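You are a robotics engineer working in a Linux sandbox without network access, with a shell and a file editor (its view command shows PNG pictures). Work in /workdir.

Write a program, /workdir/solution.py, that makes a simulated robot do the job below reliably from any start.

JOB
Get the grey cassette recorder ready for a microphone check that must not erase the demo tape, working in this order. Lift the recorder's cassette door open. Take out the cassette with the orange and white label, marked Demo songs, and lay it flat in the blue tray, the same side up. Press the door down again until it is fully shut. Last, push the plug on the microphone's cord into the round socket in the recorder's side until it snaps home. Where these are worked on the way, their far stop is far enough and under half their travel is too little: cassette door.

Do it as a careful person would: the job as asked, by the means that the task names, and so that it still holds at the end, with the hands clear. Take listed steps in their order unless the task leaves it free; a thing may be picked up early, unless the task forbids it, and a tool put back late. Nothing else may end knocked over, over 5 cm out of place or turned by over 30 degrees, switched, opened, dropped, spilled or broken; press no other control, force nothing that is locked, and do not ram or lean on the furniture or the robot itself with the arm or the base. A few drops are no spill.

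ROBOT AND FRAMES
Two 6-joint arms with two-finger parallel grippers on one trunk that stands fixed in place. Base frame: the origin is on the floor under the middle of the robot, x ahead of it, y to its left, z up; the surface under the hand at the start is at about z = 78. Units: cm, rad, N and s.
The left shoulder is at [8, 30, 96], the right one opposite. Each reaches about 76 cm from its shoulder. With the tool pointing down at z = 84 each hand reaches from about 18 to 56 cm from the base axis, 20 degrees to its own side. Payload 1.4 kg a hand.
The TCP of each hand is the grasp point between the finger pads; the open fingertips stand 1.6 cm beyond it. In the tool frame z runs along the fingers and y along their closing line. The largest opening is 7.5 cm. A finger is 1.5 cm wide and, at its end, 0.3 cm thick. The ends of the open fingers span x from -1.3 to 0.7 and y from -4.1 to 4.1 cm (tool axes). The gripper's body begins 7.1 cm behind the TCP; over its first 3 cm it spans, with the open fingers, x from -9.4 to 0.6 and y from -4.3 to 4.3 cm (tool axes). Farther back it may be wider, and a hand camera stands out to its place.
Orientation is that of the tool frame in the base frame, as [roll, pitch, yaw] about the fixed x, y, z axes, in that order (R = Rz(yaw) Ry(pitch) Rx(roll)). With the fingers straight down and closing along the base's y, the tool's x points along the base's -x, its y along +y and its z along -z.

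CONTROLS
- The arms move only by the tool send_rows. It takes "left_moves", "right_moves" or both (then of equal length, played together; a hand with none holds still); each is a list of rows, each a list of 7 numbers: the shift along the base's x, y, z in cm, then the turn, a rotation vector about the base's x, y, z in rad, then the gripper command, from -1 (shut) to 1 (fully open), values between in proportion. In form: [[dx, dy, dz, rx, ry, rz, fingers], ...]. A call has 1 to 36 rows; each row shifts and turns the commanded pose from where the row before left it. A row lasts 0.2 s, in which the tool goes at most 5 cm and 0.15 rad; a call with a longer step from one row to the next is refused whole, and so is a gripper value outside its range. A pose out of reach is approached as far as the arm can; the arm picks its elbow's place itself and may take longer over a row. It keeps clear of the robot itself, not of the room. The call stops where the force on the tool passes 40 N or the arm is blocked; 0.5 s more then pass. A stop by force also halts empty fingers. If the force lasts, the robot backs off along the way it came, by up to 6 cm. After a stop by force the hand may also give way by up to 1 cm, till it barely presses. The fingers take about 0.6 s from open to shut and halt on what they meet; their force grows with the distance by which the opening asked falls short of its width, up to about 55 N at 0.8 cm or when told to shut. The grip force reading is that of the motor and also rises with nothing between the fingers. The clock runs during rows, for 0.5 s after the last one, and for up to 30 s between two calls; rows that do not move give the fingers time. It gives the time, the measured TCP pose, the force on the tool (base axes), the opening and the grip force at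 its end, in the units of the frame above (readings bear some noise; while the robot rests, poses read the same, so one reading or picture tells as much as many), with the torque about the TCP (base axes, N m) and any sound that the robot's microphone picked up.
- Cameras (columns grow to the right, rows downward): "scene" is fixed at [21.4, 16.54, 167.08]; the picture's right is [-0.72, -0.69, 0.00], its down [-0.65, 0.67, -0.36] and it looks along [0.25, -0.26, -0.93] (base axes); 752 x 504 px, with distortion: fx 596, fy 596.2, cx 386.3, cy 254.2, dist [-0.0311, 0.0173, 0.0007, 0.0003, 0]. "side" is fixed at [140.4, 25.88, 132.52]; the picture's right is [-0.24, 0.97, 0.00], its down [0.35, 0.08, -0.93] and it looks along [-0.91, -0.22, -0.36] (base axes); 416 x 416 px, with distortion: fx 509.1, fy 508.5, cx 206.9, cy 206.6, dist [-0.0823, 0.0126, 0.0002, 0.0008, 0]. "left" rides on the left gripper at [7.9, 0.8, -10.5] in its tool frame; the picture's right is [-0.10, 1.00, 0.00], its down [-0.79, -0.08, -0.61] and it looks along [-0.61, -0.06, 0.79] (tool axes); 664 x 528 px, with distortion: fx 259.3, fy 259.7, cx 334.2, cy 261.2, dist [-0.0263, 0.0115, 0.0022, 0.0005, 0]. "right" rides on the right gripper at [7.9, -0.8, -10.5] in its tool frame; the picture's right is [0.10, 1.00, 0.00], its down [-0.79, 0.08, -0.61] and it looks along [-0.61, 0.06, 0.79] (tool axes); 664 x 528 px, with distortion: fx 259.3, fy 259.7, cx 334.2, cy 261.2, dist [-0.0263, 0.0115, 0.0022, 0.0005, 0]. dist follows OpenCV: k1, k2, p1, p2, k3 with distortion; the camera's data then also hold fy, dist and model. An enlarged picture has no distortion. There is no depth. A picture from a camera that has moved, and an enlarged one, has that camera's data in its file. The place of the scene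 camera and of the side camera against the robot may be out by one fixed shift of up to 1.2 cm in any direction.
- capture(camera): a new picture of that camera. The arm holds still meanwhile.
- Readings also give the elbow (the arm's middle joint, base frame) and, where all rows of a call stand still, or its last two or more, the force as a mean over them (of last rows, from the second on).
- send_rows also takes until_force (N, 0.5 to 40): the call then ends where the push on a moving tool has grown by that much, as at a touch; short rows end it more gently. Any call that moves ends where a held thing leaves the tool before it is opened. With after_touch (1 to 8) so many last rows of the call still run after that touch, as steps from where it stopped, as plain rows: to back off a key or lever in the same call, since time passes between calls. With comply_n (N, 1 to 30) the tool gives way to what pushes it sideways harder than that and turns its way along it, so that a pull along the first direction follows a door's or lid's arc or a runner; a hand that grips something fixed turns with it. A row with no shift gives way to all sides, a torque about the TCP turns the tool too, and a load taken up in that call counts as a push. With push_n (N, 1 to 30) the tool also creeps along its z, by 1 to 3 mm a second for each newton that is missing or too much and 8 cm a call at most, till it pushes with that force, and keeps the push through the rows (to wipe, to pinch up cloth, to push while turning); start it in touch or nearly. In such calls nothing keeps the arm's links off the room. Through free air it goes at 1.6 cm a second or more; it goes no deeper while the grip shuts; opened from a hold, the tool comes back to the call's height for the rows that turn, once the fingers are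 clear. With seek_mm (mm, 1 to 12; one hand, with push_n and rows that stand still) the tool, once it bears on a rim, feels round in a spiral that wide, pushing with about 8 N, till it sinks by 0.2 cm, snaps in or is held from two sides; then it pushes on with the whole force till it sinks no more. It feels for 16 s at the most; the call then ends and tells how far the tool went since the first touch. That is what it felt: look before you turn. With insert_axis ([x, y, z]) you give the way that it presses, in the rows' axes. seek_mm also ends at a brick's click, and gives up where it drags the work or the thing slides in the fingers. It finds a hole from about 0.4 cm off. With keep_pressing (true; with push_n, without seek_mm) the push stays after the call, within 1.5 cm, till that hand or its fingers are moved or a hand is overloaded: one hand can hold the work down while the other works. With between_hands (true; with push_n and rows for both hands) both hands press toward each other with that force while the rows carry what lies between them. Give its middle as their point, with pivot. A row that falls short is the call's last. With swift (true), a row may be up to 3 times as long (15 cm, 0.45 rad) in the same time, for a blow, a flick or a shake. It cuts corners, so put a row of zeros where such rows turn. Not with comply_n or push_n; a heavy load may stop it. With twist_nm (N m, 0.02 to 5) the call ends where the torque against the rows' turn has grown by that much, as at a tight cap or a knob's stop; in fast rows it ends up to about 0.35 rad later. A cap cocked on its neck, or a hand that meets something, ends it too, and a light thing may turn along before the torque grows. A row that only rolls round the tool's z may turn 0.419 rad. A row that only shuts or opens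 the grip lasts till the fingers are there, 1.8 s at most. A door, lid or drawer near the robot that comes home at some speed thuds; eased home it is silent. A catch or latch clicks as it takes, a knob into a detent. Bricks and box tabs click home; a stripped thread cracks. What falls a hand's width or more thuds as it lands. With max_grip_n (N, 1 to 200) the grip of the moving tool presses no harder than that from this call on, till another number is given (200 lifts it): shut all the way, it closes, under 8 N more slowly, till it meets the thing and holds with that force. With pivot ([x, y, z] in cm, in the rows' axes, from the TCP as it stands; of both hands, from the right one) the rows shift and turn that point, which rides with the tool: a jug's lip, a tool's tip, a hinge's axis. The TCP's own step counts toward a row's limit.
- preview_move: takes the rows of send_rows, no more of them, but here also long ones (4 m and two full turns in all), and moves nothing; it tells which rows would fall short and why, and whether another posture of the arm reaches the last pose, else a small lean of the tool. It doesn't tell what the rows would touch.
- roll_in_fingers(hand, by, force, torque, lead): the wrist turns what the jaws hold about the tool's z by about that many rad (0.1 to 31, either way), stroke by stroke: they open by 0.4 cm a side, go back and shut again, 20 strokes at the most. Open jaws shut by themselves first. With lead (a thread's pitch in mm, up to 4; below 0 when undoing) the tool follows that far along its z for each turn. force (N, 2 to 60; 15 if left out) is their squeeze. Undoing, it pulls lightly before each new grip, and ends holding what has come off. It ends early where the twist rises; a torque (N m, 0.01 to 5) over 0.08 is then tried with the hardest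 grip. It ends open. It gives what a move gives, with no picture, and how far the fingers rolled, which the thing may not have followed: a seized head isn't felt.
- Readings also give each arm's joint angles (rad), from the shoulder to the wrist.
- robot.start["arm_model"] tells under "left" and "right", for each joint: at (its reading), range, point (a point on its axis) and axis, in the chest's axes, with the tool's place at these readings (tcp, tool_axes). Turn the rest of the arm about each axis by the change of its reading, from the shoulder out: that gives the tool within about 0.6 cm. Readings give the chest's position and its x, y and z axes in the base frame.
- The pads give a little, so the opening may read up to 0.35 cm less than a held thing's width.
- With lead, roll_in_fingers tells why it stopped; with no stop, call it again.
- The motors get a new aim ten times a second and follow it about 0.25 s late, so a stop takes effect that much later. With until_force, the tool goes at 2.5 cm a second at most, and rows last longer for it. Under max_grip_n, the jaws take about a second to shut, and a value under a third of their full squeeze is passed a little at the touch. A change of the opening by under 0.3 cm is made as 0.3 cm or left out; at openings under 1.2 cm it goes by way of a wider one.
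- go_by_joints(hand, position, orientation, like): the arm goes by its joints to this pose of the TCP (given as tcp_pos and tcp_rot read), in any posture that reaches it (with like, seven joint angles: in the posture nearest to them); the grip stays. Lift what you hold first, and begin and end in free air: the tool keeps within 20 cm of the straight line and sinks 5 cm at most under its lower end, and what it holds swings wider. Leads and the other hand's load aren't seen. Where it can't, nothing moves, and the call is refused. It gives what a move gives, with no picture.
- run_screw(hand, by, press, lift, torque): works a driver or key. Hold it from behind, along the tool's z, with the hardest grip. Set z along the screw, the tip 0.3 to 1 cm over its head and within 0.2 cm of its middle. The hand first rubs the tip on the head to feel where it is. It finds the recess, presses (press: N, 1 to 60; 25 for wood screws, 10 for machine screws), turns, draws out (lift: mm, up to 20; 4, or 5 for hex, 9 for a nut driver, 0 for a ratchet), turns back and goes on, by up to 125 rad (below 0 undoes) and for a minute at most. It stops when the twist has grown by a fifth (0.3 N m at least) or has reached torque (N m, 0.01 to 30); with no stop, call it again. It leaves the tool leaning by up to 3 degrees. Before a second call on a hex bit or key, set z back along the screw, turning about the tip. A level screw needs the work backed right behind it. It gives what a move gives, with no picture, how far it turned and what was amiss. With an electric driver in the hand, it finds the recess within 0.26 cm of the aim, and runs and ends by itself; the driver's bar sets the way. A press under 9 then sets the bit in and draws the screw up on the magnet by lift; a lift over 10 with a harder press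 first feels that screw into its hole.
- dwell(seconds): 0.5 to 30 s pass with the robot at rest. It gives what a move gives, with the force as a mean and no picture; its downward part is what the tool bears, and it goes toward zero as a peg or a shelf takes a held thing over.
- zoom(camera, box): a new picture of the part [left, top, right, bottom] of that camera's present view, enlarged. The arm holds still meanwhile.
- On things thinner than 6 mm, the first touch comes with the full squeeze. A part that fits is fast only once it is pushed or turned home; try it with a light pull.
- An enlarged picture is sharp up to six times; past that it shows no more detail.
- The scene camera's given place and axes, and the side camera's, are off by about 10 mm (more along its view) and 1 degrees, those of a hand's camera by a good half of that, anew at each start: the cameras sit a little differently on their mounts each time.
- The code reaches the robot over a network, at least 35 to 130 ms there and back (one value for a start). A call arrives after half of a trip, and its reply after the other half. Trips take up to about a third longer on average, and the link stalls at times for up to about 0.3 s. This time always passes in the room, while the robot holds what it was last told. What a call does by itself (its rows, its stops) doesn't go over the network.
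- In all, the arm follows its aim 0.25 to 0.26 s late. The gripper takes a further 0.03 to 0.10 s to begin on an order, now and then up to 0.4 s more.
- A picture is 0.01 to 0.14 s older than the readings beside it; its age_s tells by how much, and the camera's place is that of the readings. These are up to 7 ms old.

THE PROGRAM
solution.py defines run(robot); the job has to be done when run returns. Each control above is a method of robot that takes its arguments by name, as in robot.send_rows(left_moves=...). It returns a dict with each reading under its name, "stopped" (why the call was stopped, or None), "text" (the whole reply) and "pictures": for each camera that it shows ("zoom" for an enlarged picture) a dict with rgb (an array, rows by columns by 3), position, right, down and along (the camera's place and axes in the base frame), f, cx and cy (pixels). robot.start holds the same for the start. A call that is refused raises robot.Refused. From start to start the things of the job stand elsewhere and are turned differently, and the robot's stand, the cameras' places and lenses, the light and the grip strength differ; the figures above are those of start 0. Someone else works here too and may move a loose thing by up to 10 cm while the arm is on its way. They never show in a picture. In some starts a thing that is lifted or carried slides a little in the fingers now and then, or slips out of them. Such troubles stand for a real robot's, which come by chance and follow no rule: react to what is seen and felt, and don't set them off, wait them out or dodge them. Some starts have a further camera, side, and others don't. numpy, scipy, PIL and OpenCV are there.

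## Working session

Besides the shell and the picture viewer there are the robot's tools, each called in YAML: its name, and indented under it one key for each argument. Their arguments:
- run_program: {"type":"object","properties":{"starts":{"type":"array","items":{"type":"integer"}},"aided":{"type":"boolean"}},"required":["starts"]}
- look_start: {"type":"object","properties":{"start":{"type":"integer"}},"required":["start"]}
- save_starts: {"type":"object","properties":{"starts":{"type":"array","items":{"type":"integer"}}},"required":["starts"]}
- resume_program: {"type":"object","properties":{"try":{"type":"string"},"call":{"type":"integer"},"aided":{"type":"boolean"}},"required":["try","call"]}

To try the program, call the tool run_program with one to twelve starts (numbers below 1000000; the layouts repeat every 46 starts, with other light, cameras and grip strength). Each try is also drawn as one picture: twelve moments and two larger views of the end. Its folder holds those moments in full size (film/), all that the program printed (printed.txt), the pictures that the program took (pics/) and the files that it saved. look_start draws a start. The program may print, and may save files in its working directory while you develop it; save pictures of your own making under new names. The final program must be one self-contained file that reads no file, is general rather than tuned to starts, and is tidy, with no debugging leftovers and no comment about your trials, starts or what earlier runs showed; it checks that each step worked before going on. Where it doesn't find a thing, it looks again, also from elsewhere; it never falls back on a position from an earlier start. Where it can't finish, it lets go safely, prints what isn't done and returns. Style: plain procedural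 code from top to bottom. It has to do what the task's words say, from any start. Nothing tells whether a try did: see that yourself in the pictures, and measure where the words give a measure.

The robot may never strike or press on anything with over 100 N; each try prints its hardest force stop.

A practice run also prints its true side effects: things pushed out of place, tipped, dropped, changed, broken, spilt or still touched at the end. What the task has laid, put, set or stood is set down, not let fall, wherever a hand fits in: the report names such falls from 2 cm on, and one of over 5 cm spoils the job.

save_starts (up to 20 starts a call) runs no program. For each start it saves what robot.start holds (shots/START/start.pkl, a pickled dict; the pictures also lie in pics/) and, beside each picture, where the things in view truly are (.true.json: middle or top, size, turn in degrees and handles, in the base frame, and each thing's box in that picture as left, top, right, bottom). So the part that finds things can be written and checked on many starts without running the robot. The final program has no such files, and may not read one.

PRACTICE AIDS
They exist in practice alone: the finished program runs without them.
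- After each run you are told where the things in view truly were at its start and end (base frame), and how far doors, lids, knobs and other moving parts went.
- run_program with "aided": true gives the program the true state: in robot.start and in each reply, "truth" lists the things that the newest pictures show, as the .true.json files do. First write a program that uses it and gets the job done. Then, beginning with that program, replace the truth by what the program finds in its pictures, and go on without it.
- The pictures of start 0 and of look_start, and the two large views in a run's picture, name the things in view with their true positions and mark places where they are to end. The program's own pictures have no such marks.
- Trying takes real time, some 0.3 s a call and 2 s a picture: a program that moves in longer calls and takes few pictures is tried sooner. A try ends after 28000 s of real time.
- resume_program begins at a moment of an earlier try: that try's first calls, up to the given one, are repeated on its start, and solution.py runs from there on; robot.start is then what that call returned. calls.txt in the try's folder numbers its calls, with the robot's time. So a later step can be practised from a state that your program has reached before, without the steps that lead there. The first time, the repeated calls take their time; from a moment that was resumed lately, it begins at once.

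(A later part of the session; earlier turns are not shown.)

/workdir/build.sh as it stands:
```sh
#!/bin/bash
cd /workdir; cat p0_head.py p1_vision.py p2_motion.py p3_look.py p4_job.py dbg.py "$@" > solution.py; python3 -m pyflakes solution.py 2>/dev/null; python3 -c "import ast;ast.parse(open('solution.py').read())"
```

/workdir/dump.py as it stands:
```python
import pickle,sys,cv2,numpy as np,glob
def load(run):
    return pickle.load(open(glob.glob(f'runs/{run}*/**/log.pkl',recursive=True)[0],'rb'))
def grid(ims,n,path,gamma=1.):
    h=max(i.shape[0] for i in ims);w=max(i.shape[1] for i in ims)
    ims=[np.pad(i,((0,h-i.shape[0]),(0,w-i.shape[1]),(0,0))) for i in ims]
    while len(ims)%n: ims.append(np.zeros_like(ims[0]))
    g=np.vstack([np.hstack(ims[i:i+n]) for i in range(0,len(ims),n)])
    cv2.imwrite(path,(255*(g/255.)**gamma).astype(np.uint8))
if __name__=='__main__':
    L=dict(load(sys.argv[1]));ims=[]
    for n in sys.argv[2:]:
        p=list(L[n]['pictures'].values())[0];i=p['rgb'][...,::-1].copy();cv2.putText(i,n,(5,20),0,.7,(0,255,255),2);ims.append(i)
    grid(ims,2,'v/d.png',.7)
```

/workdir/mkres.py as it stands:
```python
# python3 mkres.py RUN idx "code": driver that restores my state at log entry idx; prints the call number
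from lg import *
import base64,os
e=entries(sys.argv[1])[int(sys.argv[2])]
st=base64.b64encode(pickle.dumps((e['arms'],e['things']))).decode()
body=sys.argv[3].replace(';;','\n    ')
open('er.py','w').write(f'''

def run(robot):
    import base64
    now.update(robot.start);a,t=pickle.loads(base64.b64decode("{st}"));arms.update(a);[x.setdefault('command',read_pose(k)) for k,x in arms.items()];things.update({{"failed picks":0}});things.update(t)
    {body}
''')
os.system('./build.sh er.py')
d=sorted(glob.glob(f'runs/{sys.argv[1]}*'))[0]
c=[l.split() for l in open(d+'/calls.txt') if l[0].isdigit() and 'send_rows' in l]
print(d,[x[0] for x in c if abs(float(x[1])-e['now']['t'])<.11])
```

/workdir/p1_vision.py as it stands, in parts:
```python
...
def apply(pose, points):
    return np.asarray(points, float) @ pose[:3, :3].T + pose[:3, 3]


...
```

resume_program:
  try: "061_start24"
  call: 325

```text
start 24: the program ran to its end; ended at 337 s after 5 calls; force stops 0; side effects: none; picture: runs/063_start24/film.png
truly, at the start (base frame, cm): cassette door middle [59.0, 12.6, 83.8], turned to -0.0 degrees (shut 0.0, open 100.0); cassette tape middle [61.8, 12.8, 84.5], turned -88.0 degrees; blue battery tray middle [53.2, -20.6, 78.7], turned 117.0 degrees; microphone plug middle [42.2, 15.1, 78.6], turned -100.0 degrees; recorder microphone socket middle [51.5, 12.0, 80.4], turned -90.0 degrees; microphone cord middle [40.6, 34.4, 79.0]; cassette recorder middle [59.0, 15.0, 80.5], turned 0.0 degrees; recorder mains cord middle [65.9, 29.1, 81.5]; usb stick middle [65.6, -31.0, 78.4], turned 90.0 degrees; usb stick middle [65.6, -27.5, 78.4], turned 90.0 degrees; recorder record button middle [53.9, 4.4, 83.2], slid to -0.0 (shut 0.0, open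 0.3); recorder play button middle [57.3, 4.4, 83.2], slid to -0.0 (shut 0.0, open 0.3); rechargeable battery middle [69.0, -22.0, 78.7], turned -180.0 degrees; rechargeable battery middle [69.0, -18.0, 78.7], turned -180.0 degrees; recorder rewind button middle [60.7, 4.4, 83.2], slid to -0.0 (shut 0.0, open 0.3); tempo weight middle [65.4, 51.7, 92.2], slid to 4.0 (shut 0.0, open 8.5)
truly, at the end (base frame, cm): cassette door middle [59.0, 12.6, 83.8], turned to -0.0 degrees (shut 0.0, open 100.0); cassette tape middle [53.2, -20.6, 78.8], turned -63.0 degrees; blue battery tray middle [53.2, -20.6, 78.7], turned 117.0 degrees; microphone plug middle [49.5, 12.0, 80.4], turned -90.0 degrees; recorder microphone socket middle [51.5, 12.0, 80.4], turned -90.0 degrees; microphone cord middle [46.5, 29.8, 78.7]; cassette recorder middle [59.0, 15.0, 80.5], turned 0.0 degrees; recorder mains cord middle [65.9, 29.1, 81.5]; recorder record button middle [53.9, 4.4, 83.2], slid to -0.0 (shut 0.0, open 0.3); recorder play button middle [57.3, 4.4, 83.2], slid to -0.0 (shut 0.0, open 0.3); usb stick middle [65.6, -31.0, 78.4], turned 90.0 degrees; usb stick middle [65.6, -27.5, 78.4], turned 90.0 degrees; microphone middle [57.2, 55.0, 79.9], turned -86.0 degrees; recorder rewind button middle [60.7, 4.4, 83.2], slid to -0.0 (shut 0.0, open 0.3); tempo weight middle [65.4, 51.8, 92.2], slid to 4.0 (shut 0.0, open 8.5); recorder volume knob middle [64.2, 7.0, 83.7], turned to 136.8 degrees (shut 0.0, open 270.0)
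truly, parts that move: cassette door turns from 0 (shut) to 100 (open) degrees: -0 at the start, -0 to -0 on the way, -0 at the end; recorder record button slides from 0 (shut) to 3 (open) mm: -0 at the start, -0 to -0 on the way, -0 at the end; recorder play button slides from 0 (shut) to 3 (open) mm: -0 at the start, -0 to -0 on the way, -0 at the end; recorder rewind button slides from 0 (shut) to 3 (open) mm: -0 at the start, -0 to -0 on the way, -0 at the end; tempo weight slides from 0 (shut) to 85 (open) mm: 40 at the start, 40 to 40 on the way, 40 at the end; recorder volume knob turns from 0 (shut) to 270 (open) degrees: 136.8 at the start, 136.8 to 136.8 on the way, 136.8 at the end; recorder stop button slides from 0 (shut) to 3 (open) mm: -0 at the start, -0 to -0 on the way, -0 at the end; metronome catch slides from 0 (shut) to 16 (open) mm: 15.9 at the start, 15.9 to 15.9 on the way, 15.9 at the end
```

```bash
cd /workdir && python3 - <<'E'
import cv2,glob,numpy as np
a=cv2.imread('/workdir/runs/061_start24/pics/000_left.png');b=cv2.imread(sorted(glob.glob('/workdir/runs/063_start24/pics/*left.png'))[-1])
cv2.imwrite('/workdir/v/d.png',cv2.resize(np.hstack([a,b]),None,fx=1.4,fy=1.4,interpolation=cv2.INTER_CUBIC))
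E
```

```text
(no output)
```

View /workdir/v/d.png

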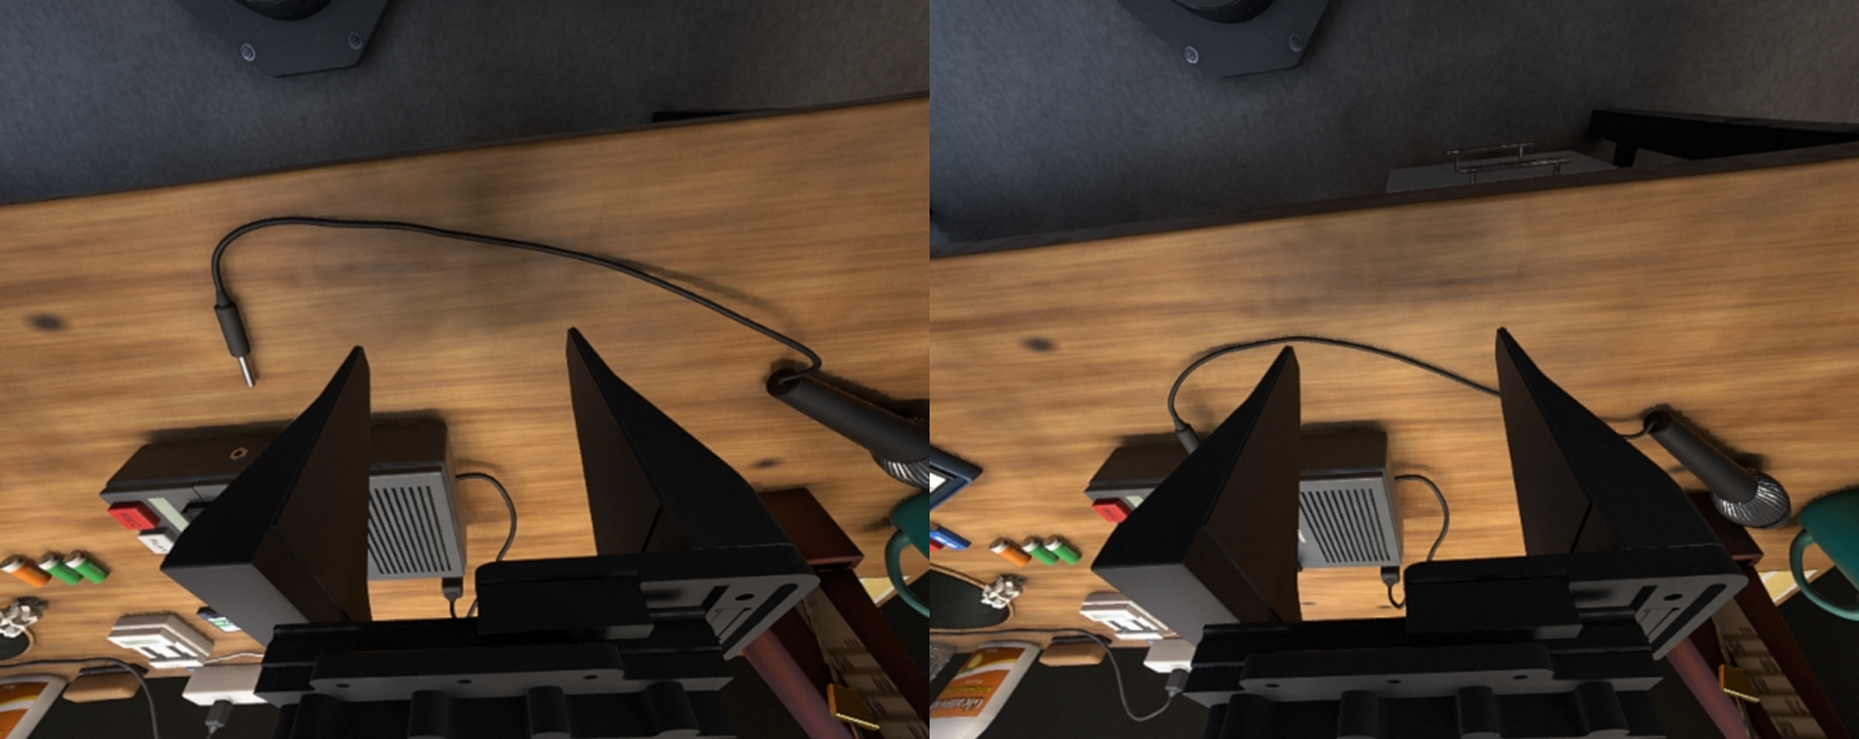

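```bash
cd /workdir && ls runs/061_start24 && cat > solution.py <<'E'
def run(robot):
    for k in range(5):
        r = robot.capture(camera="left")["truth"]
        T = {t["name"]: t for t in (r["things"] if isinstance(r, dict) else r)}
        print({k: v for k, v in T.get("microphone", {}).items() if k != "box"})
        robot.dwell(seconds=2 if k < 2 else 30)
E
```

```text
calls.txt
film
film.png
log.pkl
pics
printed.txt
solution.py
```

run_program:
  starts: [25]
  aided: true

```text
start 25: the program ran to its end; ended at 97 s after 10 calls; force stops 0; side effects: none; picture: runs/064_start25/film.png
truly, at the start (base frame, cm): cassette door middle [59.0, 7.6, 83.8], turned to -0.0 degrees (shut 0.0, open 100.0); cassette tape middle [58.9, 6.9, 84.5], turned 169.0 degrees; blue battery tray middle [62.7, -9.7, 78.7], turned 165.0 degrees; microphone plug middle [42.2, 10.1, 78.6], turned -100.0 degrees; recorder microphone socket middle [51.5, 7.0, 80.4], turned -90.0 degrees; microphone cord middle [40.6, 29.4, 79.0]; recorder mains cord middle [65.9, 24.1, 81.5]; usb stick middle [65.6, -32.5, 78.4], turned 90.0 degrees; usb stick middle [65.6, -36.0, 78.4], turned 90.0 degrees; cassette recorder middle [59.0, 10.0, 80.5], turned 0.0 degrees; microphone middle [53.6, 52.8, 79.9], turned 145.0 degrees; metronome catch middle [63.4, 48.4, 81.5], slid to 1.59 (shut 0.0, open 1.6); tempo weight middle [65.4, 46.7, 92.2], slid to 4.0 (shut 0.0, open 8.5); rechargeable battery middle [69.0, -27.0, 78.7], turned -180.0 degrees; rechargeable battery middle [69.0, -23.0, 78.7], turned -180.0 degrees; rechargeable battery middle [69.0, -20.0, 78.7], turned -180.0 degrees
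truly, at the end (base frame, cm): cassette door middle [59.0, 7.6, 83.8], turned to -0.0 degrees (shut 0.0, open 100.0); cassette tape middle [58.9, 6.9, 84.5], turned 169.0 degrees; blue battery tray middle [62.7, -9.7, 78.7], turned 165.0 degrees; microphone plug middle [42.2, 10.1, 78.6], turned -100.0 degrees; recorder microphone socket middle [51.5, 7.0, 80.4], turned -90.0 degrees; microphone cord middle [40.6, 29.4, 79.0]; recorder mains cord middle [65.9, 24.1, 81.5]; usb stick middle [65.6, -32.5, 78.4], turned 90.0 degrees; usb stick middle [65.6, -36.0, 78.4], turned 90.0 degrees; cassette recorder middle [59.0, 10.0, 80.5], turned 0.0 degrees; microphone middle [53.6, 52.8, 79.9], turned 145.0 degrees; metronome catch middle [63.4, 48.4, 81.5], slid to 1.59 (shut 0.0, open 1.6); tempo weight middle [65.4, 46.7, 92.2], slid to 4.0 (shut 0.0, open 8.5); rechargeable battery middle [69.0, -27.0, 78.7], turned -180.0 degrees; rechargeable battery middle [69.0, -23.0, 78.7], turned -180.0 degrees; rechargeable battery middle [69.0, -20.0, 78.7], turned -180.0 degrees
truly, parts that move: cassette door turns from 0 (shut) to 100 (open) degrees: -0 at the start, -0 to -0 on the way, -0 at the end; metronome catch slides from 0 (shut) to 16 (open) mm: 15.9 at the start, 15.9 to 15.9 on the way, 15.9 at the end; tempo weight slides from 0 (shut) to 85 (open) mm: 40 at the start, 40 to 40 on the way, 40 at the end
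{'name': 'microphone', 'centre': [53.6, 52.8, 79.9], 'size': [5.0, 5.0, 16.4], 'yaw': 145.0, 'tilt': 84, 'foot_top_z': [75.6, 84.3]}
{'name': 'microphone', 'centre': [53.6, 52.8, 79.9], 'size': [5.0, 5.0, 16.4], 'yaw': 145.0, 'tilt': 84, 'foot_top_z': [75.6, 84.3]}
{'name': 'microphone', 'centre': [53.6, 52.8, 79.9], 'size': [5.0, 5.0, 16.4], 'yaw': 145.0, 'tilt': 84, 'foot_top_z': [75.6, 84.3]}
{'name': 'microphone', 'centre': [53.6, 52.8, 79.9], 'size': [5.0, 5.0, 16.4], 'yaw': 145.0, 'tilt': 84, 'foot_top_z': [75.6, 84.3]}
{'name': 'microphone', 'centre': [53.6, 52.8, 79.9], 'size': [5.0, 5.0, 16.4], 'yaw': 145.0, 'tilt': 84, 'foot_top_z': [75.6, 84.3]}
```

```bash
cd /workdir && cat >> dbg.py <<'E'


def mic(robot, tag):
    out = []
    for cam in ("left", "right"):
        r = robot.capture(camera=cam)["truth"]
        T = {t["name"]: t for t in (r["things"] if isinstance(r, dict) else r)}
        if "microphone" in T:
            print(tag, cam, T["microphone"]["centre"], T["microphone"]["yaw"], "plug", T.get("microphone plug", {}).get("centre")); return
    print(tag, "unseen")
E
python3 lg.py 061_start25 62:72 | cut -c1-150
python3 mkres.py 061_start25 64 "locate(robot,'plug');;grip=tool_pose((-0.3, 0, -0.42), 0, radians(35));;pick_plug(robot,grip);;mic(robot,'picked');;S=lambda d,r:things['recorder'] @ frame(SOCKET) @ frame((d - 4.3, 0, 0), (r, 0, 0)) @ grip;;move(robot,'left',S(-3,0),pace=0.5);;mic(robot,'front');;robot.dwell(seconds=5);;mic(robot,'wait');;move(robot,'left',S(-3,-0.6),pace=0.5);;mic(robot,'rolled');;move(robot,'left',S(0,-0.6),pace=0.5);;mic(robot,'tip');;move(robot,'left',S(2.5,-0.6),pace=0.5);;mic(robot,'in');;robot.dwell(seconds=5);;mic(robot,'wait');;move(robot,'left',S(-3,-0.6),pace=0.5);;mic(robot,'out');;move(robot,'left',raised(S(-3,-0.6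),5));;mic(robot,'high');;robot.dwell(seconds=5);;mic(robot,'wait')"
```

```text
62 t212.4 door left [59.48 10.38 78.  ] y0.3  
63 t212.4 door scene [59.48 10.38 78.  ] y0.3  
64 t212.4 STEP plug the microphone in    
65 t212.4 plug scene [42.79 10.41 78.6 ] y-9.3 0.70  
66 t217.0 look left [58.99 10.08 77.43] y-0.3 0.67 [0.29 0.08 0.3 ] [ 0.2 -0.9  0.6]  
67 t217.0 plug left [43.05 10.38 78.6 ] y-9.5 0.72  
68 t219.9 plug near left [43.11 10.38 78.6 ] y-9.4 0.63 [-0.06  0.    0.  ] [ 0.  0. -0.]  
69 t227.3 creep  [ 0.01 -0.01 -0.01] [0.1 0.  0. ] [-0.17  0.21 -0.56] [0.3 0.6 0.4] glide/pick_plug  
70 t238.0 look right [59.01 10.48 78.22] y0.5 0.53 [ 0.28 -0.08 -0.23] [-0.1 -0.6 -0.2]  
71 t260.1 creep  [-0.29 -0.3  -1.74] [-1.   1.7 -0.1] [-3.17 -2.14 -6.11] [-6.6  9.6 -0.5] hold_recorder/insert_plug  
runs/061_start25 ['200']
```

resume_program:
  try: "061_start25"
  call: 200
  aided: true

```text
start 25: the program ran to its end; ended at 264 s after 52 calls; force stops 0; side effects: mic plug is still touched; picture: runs/065_start25/film.png
truly, at the start (base frame, cm): cassette door middle [59.0, 7.6, 83.8], turned to -0.0 degrees (shut 0.0, open 100.0); cassette tape middle [58.9, 6.9, 84.5], turned 169.0 degrees; blue battery tray middle [62.7, -9.7, 78.7], turned 165.0 degrees; microphone plug middle [42.2, 10.1, 78.6], turned -100.0 degrees; recorder microphone socket middle [51.5, 7.0, 80.4], turned -90.0 degrees; microphone cord middle [40.6, 29.4, 79.0]; recorder mains cord middle [65.9, 24.1, 81.5]; usb stick middle [65.6, -32.5, 78.4], turned 90.0 degrees; usb stick middle [65.6, -36.0, 78.4], turned 90.0 degrees; cassette recorder middle [59.0, 10.0, 80.5], turned 0.0 degrees; microphone middle [53.6, 52.8, 79.9], turned 145.0 degrees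; metronome catch middle [63.4, 48.4, 81.5], slid to 1.59 (shut 0.0, open 1.6); tempo weight middle [65.4, 46.7, 92.2], slid to 4.0 (shut 0.0, open 8.5); rechargeable battery middle [69.0, -27.0, 78.7], turned -180.0 degrees; rechargeable battery middle [69.0, -23.0, 78.7], turned -180.0 degrees; rechargeable battery middle [69.0, -20.0, 78.7], turned -180.0 degrees
truly, at the end (base frame, cm): cassette door middle [59.0, 7.6, 83.8], turned to -0.0 degrees (shut 0.0, open 100.0); cassette tape middle [63.0, -10.1, 78.8], turned 165.0 degrees; blue battery tray middle [62.5, -10.0, 78.7], turned 165.0 degrees; microphone plug middle [43.7, 7.1, 85.3], turned -90.0 degrees; recorder microphone socket middle [51.5, 7.0, 80.4], turned -90.0 degrees; recorder record button middle [53.9, -0.6, 83.2], slid to -0.0 (shut 0.0, open 0.3); recorder play button middle [57.3, -0.6, 83.2], slid to -0.0 (shut 0.0, open 0.3); cassette recorder middle [59.0, 10.0, 80.5], turned 0.0 degrees; microphone cord middle [45.3, 25.1, 80.6]; recorder rewind button middle [60.7, -0.6, 83.2], slid to -0.0 (shut 0.0, open 0.3); recorder volume knob middle [64.2, 2.0, 83.7], turned to 135.0 degrees (shut 0.0, open 270.0); recorder stop button middle [64.1, -0.6, 83.2], slid to -0.0 (shut 0.0, open 0.3); recorder mains cord middle [65.9, 24.1, 81.5]; usb stick middle [65.6, -36.0, 78.4], turned 90.0 degrees; usb stick middle [65.6, -32.5, 78.4], turned 90.0 degrees; recorder mains plug middle [75.0, 20.0, 79.4], turned -180.0 degrees
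truly, parts that move: cassette door turns from 0 (shut) to 100 (open) degrees: -0 at the start, -0 to 97.9 on the way, -0 at the end; metronome catch slides from 0 (shut) to 16 (open) mm: 15.9 at the start, 15.9 to 15.9 on the way, 15.9 at the end; tempo weight slides from 0 (shut) to 85 (open) mm: 40 at the start, 40 to 40 on the way, 40 at the end; recorder record button slides from 0 (shut) to 3 (open) mm: -0 at the start, -0 to -0 on the way, -0 at the end; recorder play button slides from 0 (shut) to 3 (open) mm: -0 at the start, -0 to -0 on the way, -0 at the end; recorder rewind button slides from 0 (shut) to 3 (open) mm: -0 at the start, -0 to -0 on the way, -0 at the end; recorder volume knob turns from 0 (shut) to 270 (open) degrees: 135 at the start, 135 to 135 on the way, 135 at the end; recorder stop button slides from 0 (shut) to 3 (open) mm: -0 at the start, -0 to -0 on the way, -0 at the end
picked unseen
front unseen
wait unseen
rolled unseen
tip unseen
in unseen
wait unseen
out unseen
high unseen
wait unseen
```

```bash
cd /workdir && python3 - <<'E'
from dev import *
for roll in (70,-70):
    T=tool_pose((56,-14,98),radians(26),radians(70),radians(roll));print(roll,T[:3,:3]@[-0.61,0.06,0.79],apply(T,(7.9,-.8,-10.5)),leeway('right',T))
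E
python3 mkres.py 061_start25 64 "locate(robot,'plug');;grip=tool_pose((-0.3, 0, -0.42), 0, radians(35));;pick_plug(robot,grip);;travel(robot,'right',tool_pose((62,-14,96),radians(26),radians(70),radians(70)));;mic(robot,'picked');;S=lambda d,r:things['recorder'] @ frame(SOCKET) @ frame((d - 4.3, 0, 0), (r, 0, 0)) @ grip;;move(robot,'left',S(-3,0),pace=0.5);;mic(robot,'front');;robot.dwell(seconds=5);;mic(robot,'wait');;move(robot,'left',S(-3,-0.6),pace=0.5);;mic(robot,'rolled');;move(robot,'left',S(0,-0.6),pace=0.5);;mic(robot,'tip');;move(robot,'left',S(2.5,-0.6),pace=0.5);;mic(robot,'in');;robot.dwell(seconds=5);;mic(robot,'wait');;move(robot,'left',S(-3,-0.6),pace=0.5);;mic(robot,'out');;move(robot,'left',raised(S(-3,-0.6),5));;mic(robot,'high');;robot.dwell(seconds=5);;mic(robot,'wait')"; sed -i 's/for cam in ("left", "right"):/for cam in ("right",):/' solution.py dbg.py
```

```text
70 [ 0.99 -0.13 -0.02] [ 42.05 -13.53  99.05] (np.float64(20.299434532829828), np.float64(2.3228709999250765))
-70 [ 0.45  0.88 -0.13] [ 48.48 -25.55 100.46] (np.float64(22.172572006794), np.float64(1.6710579867578859))
runs/061_start25 ['200']
```

resume_program:
  try: "061_start25"
  call: 200
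  aided: true

```text
start 25: the program ran to its end; ended at 265 s after 42 calls; force stops 0; side effects: mic plug is still touched; picture: runs/066_start25/film.png
truly, at the start (base frame, cm): cassette door middle [59.0, 7.6, 83.8], turned to -0.0 degrees (shut 0.0, open 100.0); cassette tape middle [58.9, 6.9, 84.5], turned 169.0 degrees; blue battery tray middle [62.7, -9.7, 78.7], turned 165.0 degrees; microphone plug middle [42.2, 10.1, 78.6], turned -100.0 degrees; recorder microphone socket middle [51.5, 7.0, 80.4], turned -90.0 degrees; microphone cord middle [40.6, 29.4, 79.0]; recorder mains cord middle [65.9, 24.1, 81.5]; usb stick middle [65.6, -32.5, 78.4], turned 90.0 degrees; usb stick middle [65.6, -36.0, 78.4], turned 90.0 degrees; cassette recorder middle [59.0, 10.0, 80.5], turned 0.0 degrees; microphone middle [53.6, 52.8, 79.9], turned 145.0 degrees; metronome catch middle [63.4, 48.4, 81.5], slid to 1.59 (shut 0.0, open 1.6); tempo weight middle [65.4, 46.7, 92.2], slid to 4.0 (shut 0.0, open 8.5); rechargeable battery middle [69.0, -27.0, 78.7], turned -180.0 degrees; rechargeable battery middle [69.0, -23.0, 78.7], turned -180.0 degrees; rechargeable battery middle [69.0, -20.0, 78.7], turned -180.0 degrees
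truly, at the end (base frame, cm): cassette door middle [59.0, 7.6, 83.8], turned to -0.0 degrees (shut 0.0, open 100.0); cassette tape middle [63.0, -10.1, 78.8], turned 165.0 degrees; blue battery tray middle [62.5, -10.0, 78.7], turned 165.0 degrees; microphone plug middle [43.9, 7.0, 85.5], turned -90.0 degrees; recorder microphone socket middle [51.5, 7.0, 80.4], turned -90.0 degrees; recorder record button middle [53.9, -0.6, 83.2], slid to -0.0 (shut 0.0, open 0.3); recorder play button middle [57.3, -0.6, 83.2], slid to -0.0 (shut 0.0, open 0.3); cassette recorder middle [59.0, 10.0, 80.5], turned 0.0 degrees; microphone cord middle [45.4, 25.1, 80.8]; recorder rewind button middle [60.7, -0.6, 83.2], slid to -0.0 (shut 0.0, open 0.3); recorder stop button middle [64.1, -0.6, 83.2], slid to -0.0 (shut 0.0, open 0.3); rechargeable battery middle [69.0, -20.0, 78.7], turned -180.0 degrees; rechargeable battery middle [69.0, -23.0, 78.7], turned -180.0 degrees; recorder volume knob middle [64.2, 2.0, 83.7], turned to 135.0 degrees (shut 0.0, open 270.0); rechargeable battery middle [69.0, -27.0, 78.7], turned -180.0 degrees; usb stick middle [65.6, -32.5, 78.4], turned 90.0 degrees
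truly, parts that move: cassette door turns from 0 (shut) to 100 (open) degrees: -0 at the start, -0 to -0 on the way, -0 at the end; metronome catch slides from 0 (shut) to 16 (open) mm: 15.9 at the start, 15.9 to 15.9 on the way, 15.9 at the end; tempo weight slides from 0 (shut) to 85 (open) mm: 40 at the start, 40 to 40 on the way, 40 at the end; metronome pendulum turns from -36 (shut) to 36 (open) degrees: 16.8 at the start, 16.8 to 16.8 on the way, 16.8 at the end; recorder record button slides from 0 (shut) to 3 (open) mm: -0 at the start, -0 to -0 on the way, -0 at the end; recorder play button slides from 0 (shut) to 3 (open) mm: -0 at the start, -0 to -0 on the way, -0 at the end; recorder rewind button slides from 0 (shut) to 3 (open) mm: -0 at the start, -0 to -0 on the way, -0 at the end; recorder volume knob turns from 0 (shut) to 270 (open) degrees: 135 at the start, 135 to 135 on the way, 135 at the end
picked unseen
front unseen
wait unseen
rolled unseen
tip unseen
in unseen
wait unseen
out unseen
high unseen
wait unseen
```

```bash
cd /workdir && sed -i "s/tool_pose((62,-14,96),radians(26),radians(70),radians(70))/tool_pose((66,-8,96),radians(26),radians(70),radians(-70))/" solution.py && grep -c "radians(-70)" solution.py
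```

```text
1
```

resume_program:
  try: "061_start25"
  call: 200
  aided: true

```text
start 25: the program ran to its end; ended at 268 s after 45 calls; force stops 0; side effects: mic plug is still touched; picture: runs/067_start25/film.png
truly, at the start (base frame, cm): cassette door middle [59.0, 7.6, 83.8], turned to -0.0 degrees (shut 0.0, open 100.0); cassette tape middle [58.9, 6.9, 84.5], turned 169.0 degrees; blue battery tray middle [62.7, -9.7, 78.7], turned 165.0 degrees; microphone plug middle [42.2, 10.1, 78.6], turned -100.0 degrees; recorder microphone socket middle [51.5, 7.0, 80.4], turned -90.0 degrees; microphone cord middle [40.6, 29.4, 79.0]; recorder mains cord middle [65.9, 24.1, 81.5]; usb stick middle [65.6, -32.5, 78.4], turned 90.0 degrees; usb stick middle [65.6, -36.0, 78.4], turned 90.0 degrees; cassette recorder middle [59.0, 10.0, 80.5], turned 0.0 degrees; microphone middle [53.6, 52.8, 79.9], turned 145.0 degrees; metronome catch middle [63.4, 48.4, 81.5], slid to 1.59 (shut 0.0, open 1.6); tempo weight middle [65.4, 46.7, 92.2], slid to 4.0 (shut 0.0, open 8.5); rechargeable battery middle [69.0, -27.0, 78.7], turned -180.0 degrees; rechargeable battery middle [69.0, -23.0, 78.7], turned -180.0 degrees; rechargeable battery middle [69.0, -20.0, 78.7], turned -180.0 degrees
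truly, at the end (base frame, cm): cassette door middle [59.0, 7.6, 83.8], turned to -0.0 degrees (shut 0.0, open 100.0); cassette tape middle [63.0, -10.1, 78.8], turned 165.0 degrees; blue battery tray middle [62.5, -10.0, 78.7], turned 165.0 degrees; microphone plug middle [43.5, 7.3, 85.2], turned -89.0 degrees; recorder microphone socket middle [51.5, 7.0, 80.4], turned -90.0 degrees; recorder record button middle [53.9, -0.6, 83.2], slid to -0.0 (shut 0.0, open 0.3); recorder stop button middle [64.1, -0.6, 83.2], slid to -0.0 (shut 0.0, open 0.3); recorder rewind button middle [60.7, -0.6, 83.2], slid to -0.0 (shut 0.0, open 0.3); recorder volume knob middle [64.2, 2.0, 83.7], turned to 135.0 degrees (shut 0.0, open 270.0); recorder play button middle [57.3, -0.6, 83.2], slid to -0.0 (shut 0.0, open 0.3); cassette recorder middle [59.0, 10.0, 80.5], turned 0.0 degrees; microphone cord middle [45.1, 25.1, 80.2]; rechargeable battery middle [69.0, -20.0, 78.7], turned -180.0 degrees; rechargeable battery middle [69.0, -23.0, 78.7], turned -180.0 degrees; rechargeable battery middle [69.0, -27.0, 78.7], turned -180.0 degrees; cassette tape middle [84.5, -9.3, 78.4], turned -84.0 degrees
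truly, parts that move: cassette door turns from 0 (shut) to 100 (open) degrees: -0 at the start, -0 to -0 on the way, -0 at the end; metronome catch slides from 0 (shut) to 16 (open) mm: 15.9 at the start, 15.9 to 15.9 on the way, 15.9 at the end; tempo weight slides from 0 (shut) to 85 (open) mm: 40 at the start, 40 to 40 on the way, 40 at the end; metronome pendulum turns from -36 (shut) to 36 (open) degrees: 16.8 at the start, 16.8 to 16.8 on the way, 16.8 at the end; recorder record button slides from 0 (shut) to 3 (open) mm: -0 at the start, -0 to -0 on the way, -0 at the end; recorder play button slides from 0 (shut) to 3 (open) mm: -0 at the start, -0 to -0 on the way, -0 at the end; recorder rewind button slides from 0 (shut) to 3 (open) mm: -0 at the start, -0 to -0 on the way, -0 at the end; recorder volume knob turns from 0 (shut) to 270 (open) degrees: 135 at the start, 135 to 135 on the way, 135 at the end
picked unseen
front unseen
wait unseen
rolled unseen
tip unseen
in unseen
wait unseen
out unseen
high unseen
wait unseen
```

```bash
cd /workdir && python3 - <<'E'
import cv2,glob,numpy as np
F=sorted(glob.glob('/workdir/runs/067_start25/pics/*right.png'));print(len(F))
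ims=[cv2.imread(f) for f in F]
cv2.imwrite('/workdir/v/d.png',np.hstack([ims[0],ims[-1]]))
E
```

```text
10
```

View /workdir/v/d.png

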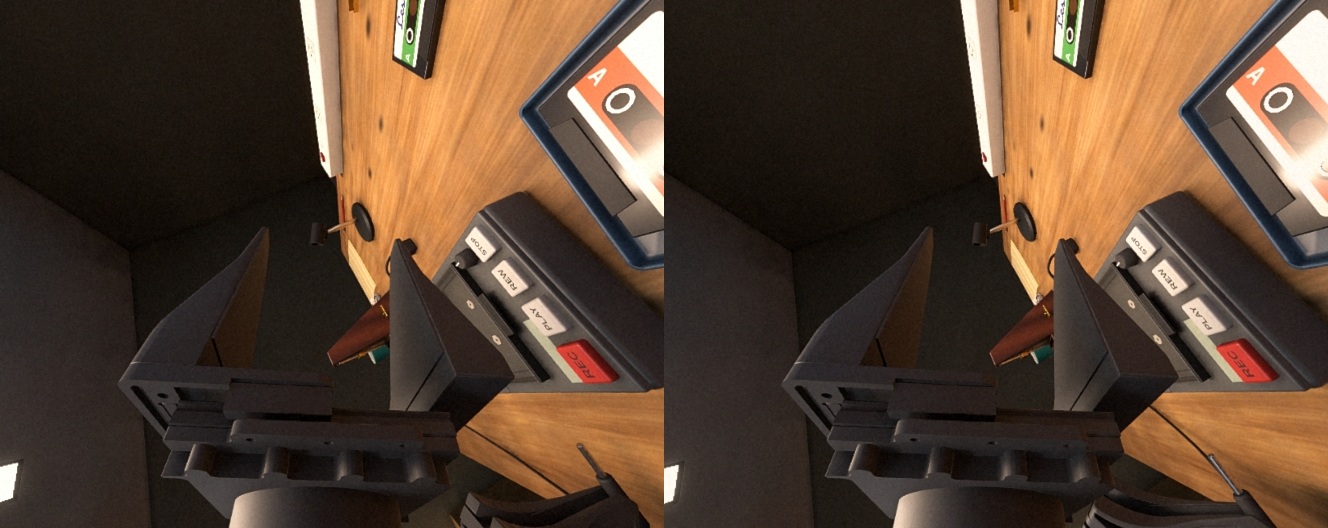

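```bash
cd /workdir && sed -i "s/travel(robot,'right',tool_pose((66,-8,96),radians(26),radians(70),radians(-70)))/arms['right']['grip']=-1.0;travel(robot,'right',tool_pose((60,-6,98),radians(55),radians(75),radians(-75)))/" solution.py && grep -c "radians(-75)" solution.py
```

```text
1
```

resume_program:
  try: "061_start25"
  call: 200
  aided: true

```text
start 25: the program ran to its end; ended at 269 s after 45 calls; force stops 0; side effects: mic plug is still touched; picture: runs/068_start25/film.png
truly, at the start (base frame, cm): cassette door middle [59.0, 7.6, 83.8], turned to -0.0 degrees (shut 0.0, open 100.0); cassette tape middle [58.9, 6.9, 84.5], turned 169.0 degrees; blue battery tray middle [62.7, -9.7, 78.7], turned 165.0 degrees; microphone plug middle [42.2, 10.1, 78.6], turned -100.0 degrees; recorder microphone socket middle [51.5, 7.0, 80.4], turned -90.0 degrees; microphone cord middle [40.6, 29.4, 79.0]; recorder mains cord middle [65.9, 24.1, 81.5]; usb stick middle [65.6, -32.5, 78.4], turned 90.0 degrees; usb stick middle [65.6, -36.0, 78.4], turned 90.0 degrees; cassette recorder middle [59.0, 10.0, 80.5], turned 0.0 degrees; microphone middle [53.6, 52.8, 79.9], turned 145.0 degrees; metronome catch middle [63.4, 48.4, 81.5], slid to 1.59 (shut 0.0, open 1.6); tempo weight middle [65.4, 46.7, 92.2], slid to 4.0 (shut 0.0, open 8.5); rechargeable battery middle [69.0, -27.0, 78.7], turned -180.0 degrees; rechargeable battery middle [69.0, -23.0, 78.7], turned -180.0 degrees; rechargeable battery middle [69.0, -20.0, 78.7], turned -180.0 degrees
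truly, at the end (base frame, cm): cassette door middle [59.0, 7.6, 83.8], turned to -0.0 degrees (shut 0.0, open 100.0); cassette tape middle [63.0, -10.1, 78.8], turned 165.0 degrees; blue battery tray middle [62.5, -10.0, 78.7], turned 165.0 degrees; microphone plug middle [43.3, 7.3, 85.1], turned -90.0 degrees; recorder microphone socket middle [51.5, 7.0, 80.4], turned -90.0 degrees; recorder record button middle [53.9, -0.6, 83.2], slid to -0.0 (shut 0.0, open 0.3); recorder play button middle [57.3, -0.6, 83.2], slid to -0.0 (shut 0.0, open 0.3); recorder rewind button middle [60.7, -0.6, 83.2], slid to -0.0 (shut 0.0, open 0.3); recorder stop button middle [64.1, -0.6, 83.2], slid to -0.0 (shut 0.0, open 0.3); cassette recorder middle [59.0, 10.0, 80.5], turned 0.0 degrees; recorder volume knob middle [64.2, 2.0, 83.7], turned to 135.0 degrees (shut 0.0, open 270.0); microphone cord middle [45.1, 25.2, 80.5]; rechargeable battery middle [69.0, -20.0, 78.7], turned -180.0 degrees; rechargeable battery middle [69.0, -23.0, 78.7], turned -180.0 degrees; recorder mains cord middle [65.9, 24.1, 81.5]; rechargeable battery middle [69.0, -27.0, 78.7], turned -180.0 degrees
truly, parts that move: cassette door turns from 0 (shut) to 100 (open) degrees: -0 at the start, -0 to -0 on the way, -0 at the end; metronome catch slides from 0 (shut) to 16 (open) mm: 15.9 at the start, 15.9 to 15.9 on the way, 15.9 at the end; tempo weight slides from 0 (shut) to 85 (open) mm: 40 at the start, 40 to 40 on the way, 40 at the end; metronome pendulum turns from -36 (shut) to 36 (open) degrees: 16.8 at the start, 16.8 to 16.8 on the way, 16.8 at the end; recorder record button slides from 0 (shut) to 3 (open) mm: -0 at the start, -0 to -0 on the way, -0 at the end; recorder play button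 slides from 0 (shut) to 3 (open) mm: -0 at the start, -0 to -0 on the way, -0 at the end; recorder rewind button slides from 0 (shut) to 3 (open) mm: -0 at the start, -0 to -0 on the way, -0 at the end; recorder volume knob turns from 0 (shut) to 270 (open) degrees: 135 at the start, 135 to 135 on the way, 135 at the end
picked unseen
front unseen
wait unseen
rolled unseen
tip unseen
in unseen
wait unseen
out unseen
high unseen
wait unseen
```

```bash
cd /workdir && python3 - <<'E'
import cv2,glob,numpy as np
F=sorted(glob.glob('/workdir/runs/068_start25/pics/*right.png'));print(len(F))
ims=[cv2.imread(f) for f in F]
crops=[cv2.rotate(cv2.resize(i[200:360,340:460],None,fx=2.4,fy=2.4,interpolation=cv2.INTER_CUBIC),cv2.ROTATE_90_CLOCKWISE) for i in ims]
G=np.vstack([np.hstack(crops[:5]),np.hstack(crops[5:])])
cv2.imwrite('/workdir/v/d.png',G)
E
```

```text
10
```

View /workdir/v/d.png

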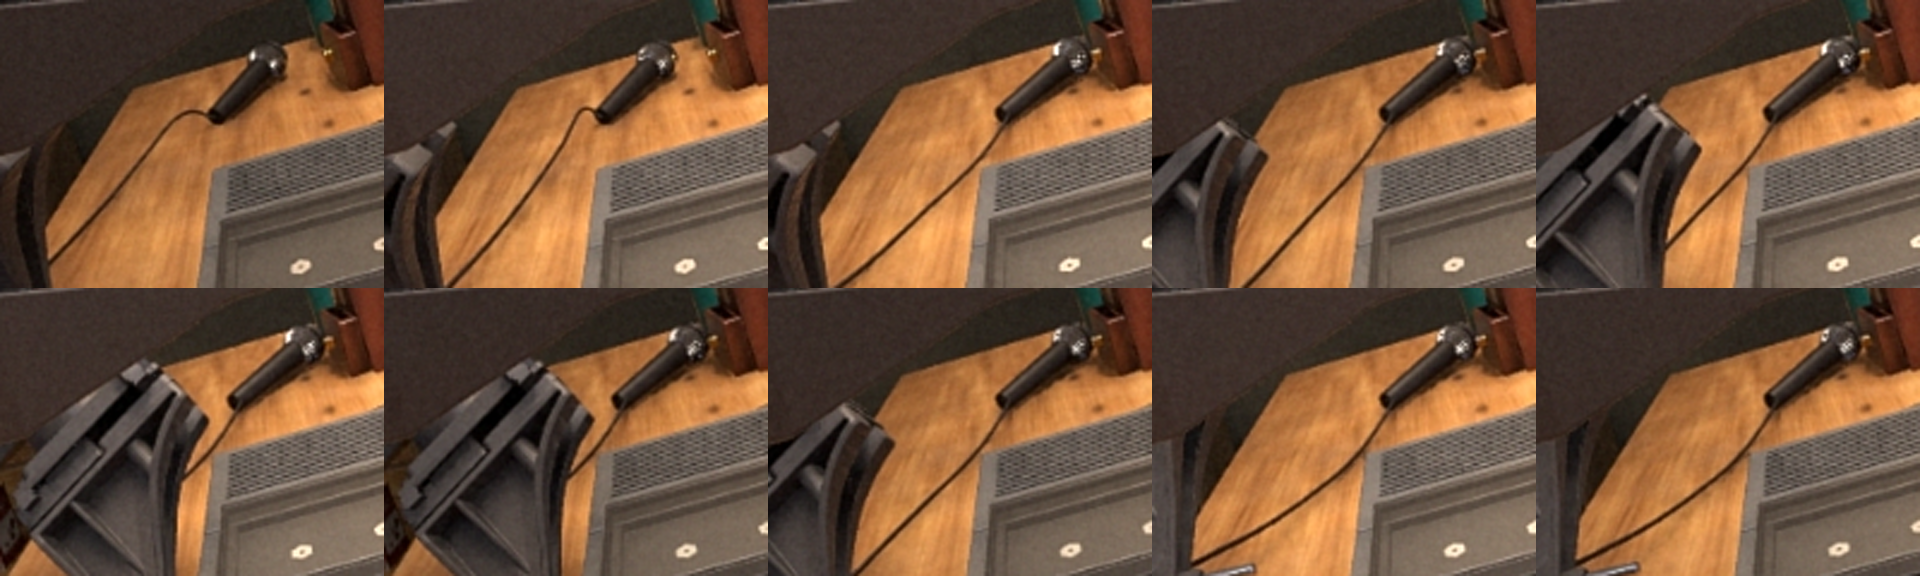

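```bash
cd /workdir
./build.sh
```

```text
(no output)
```

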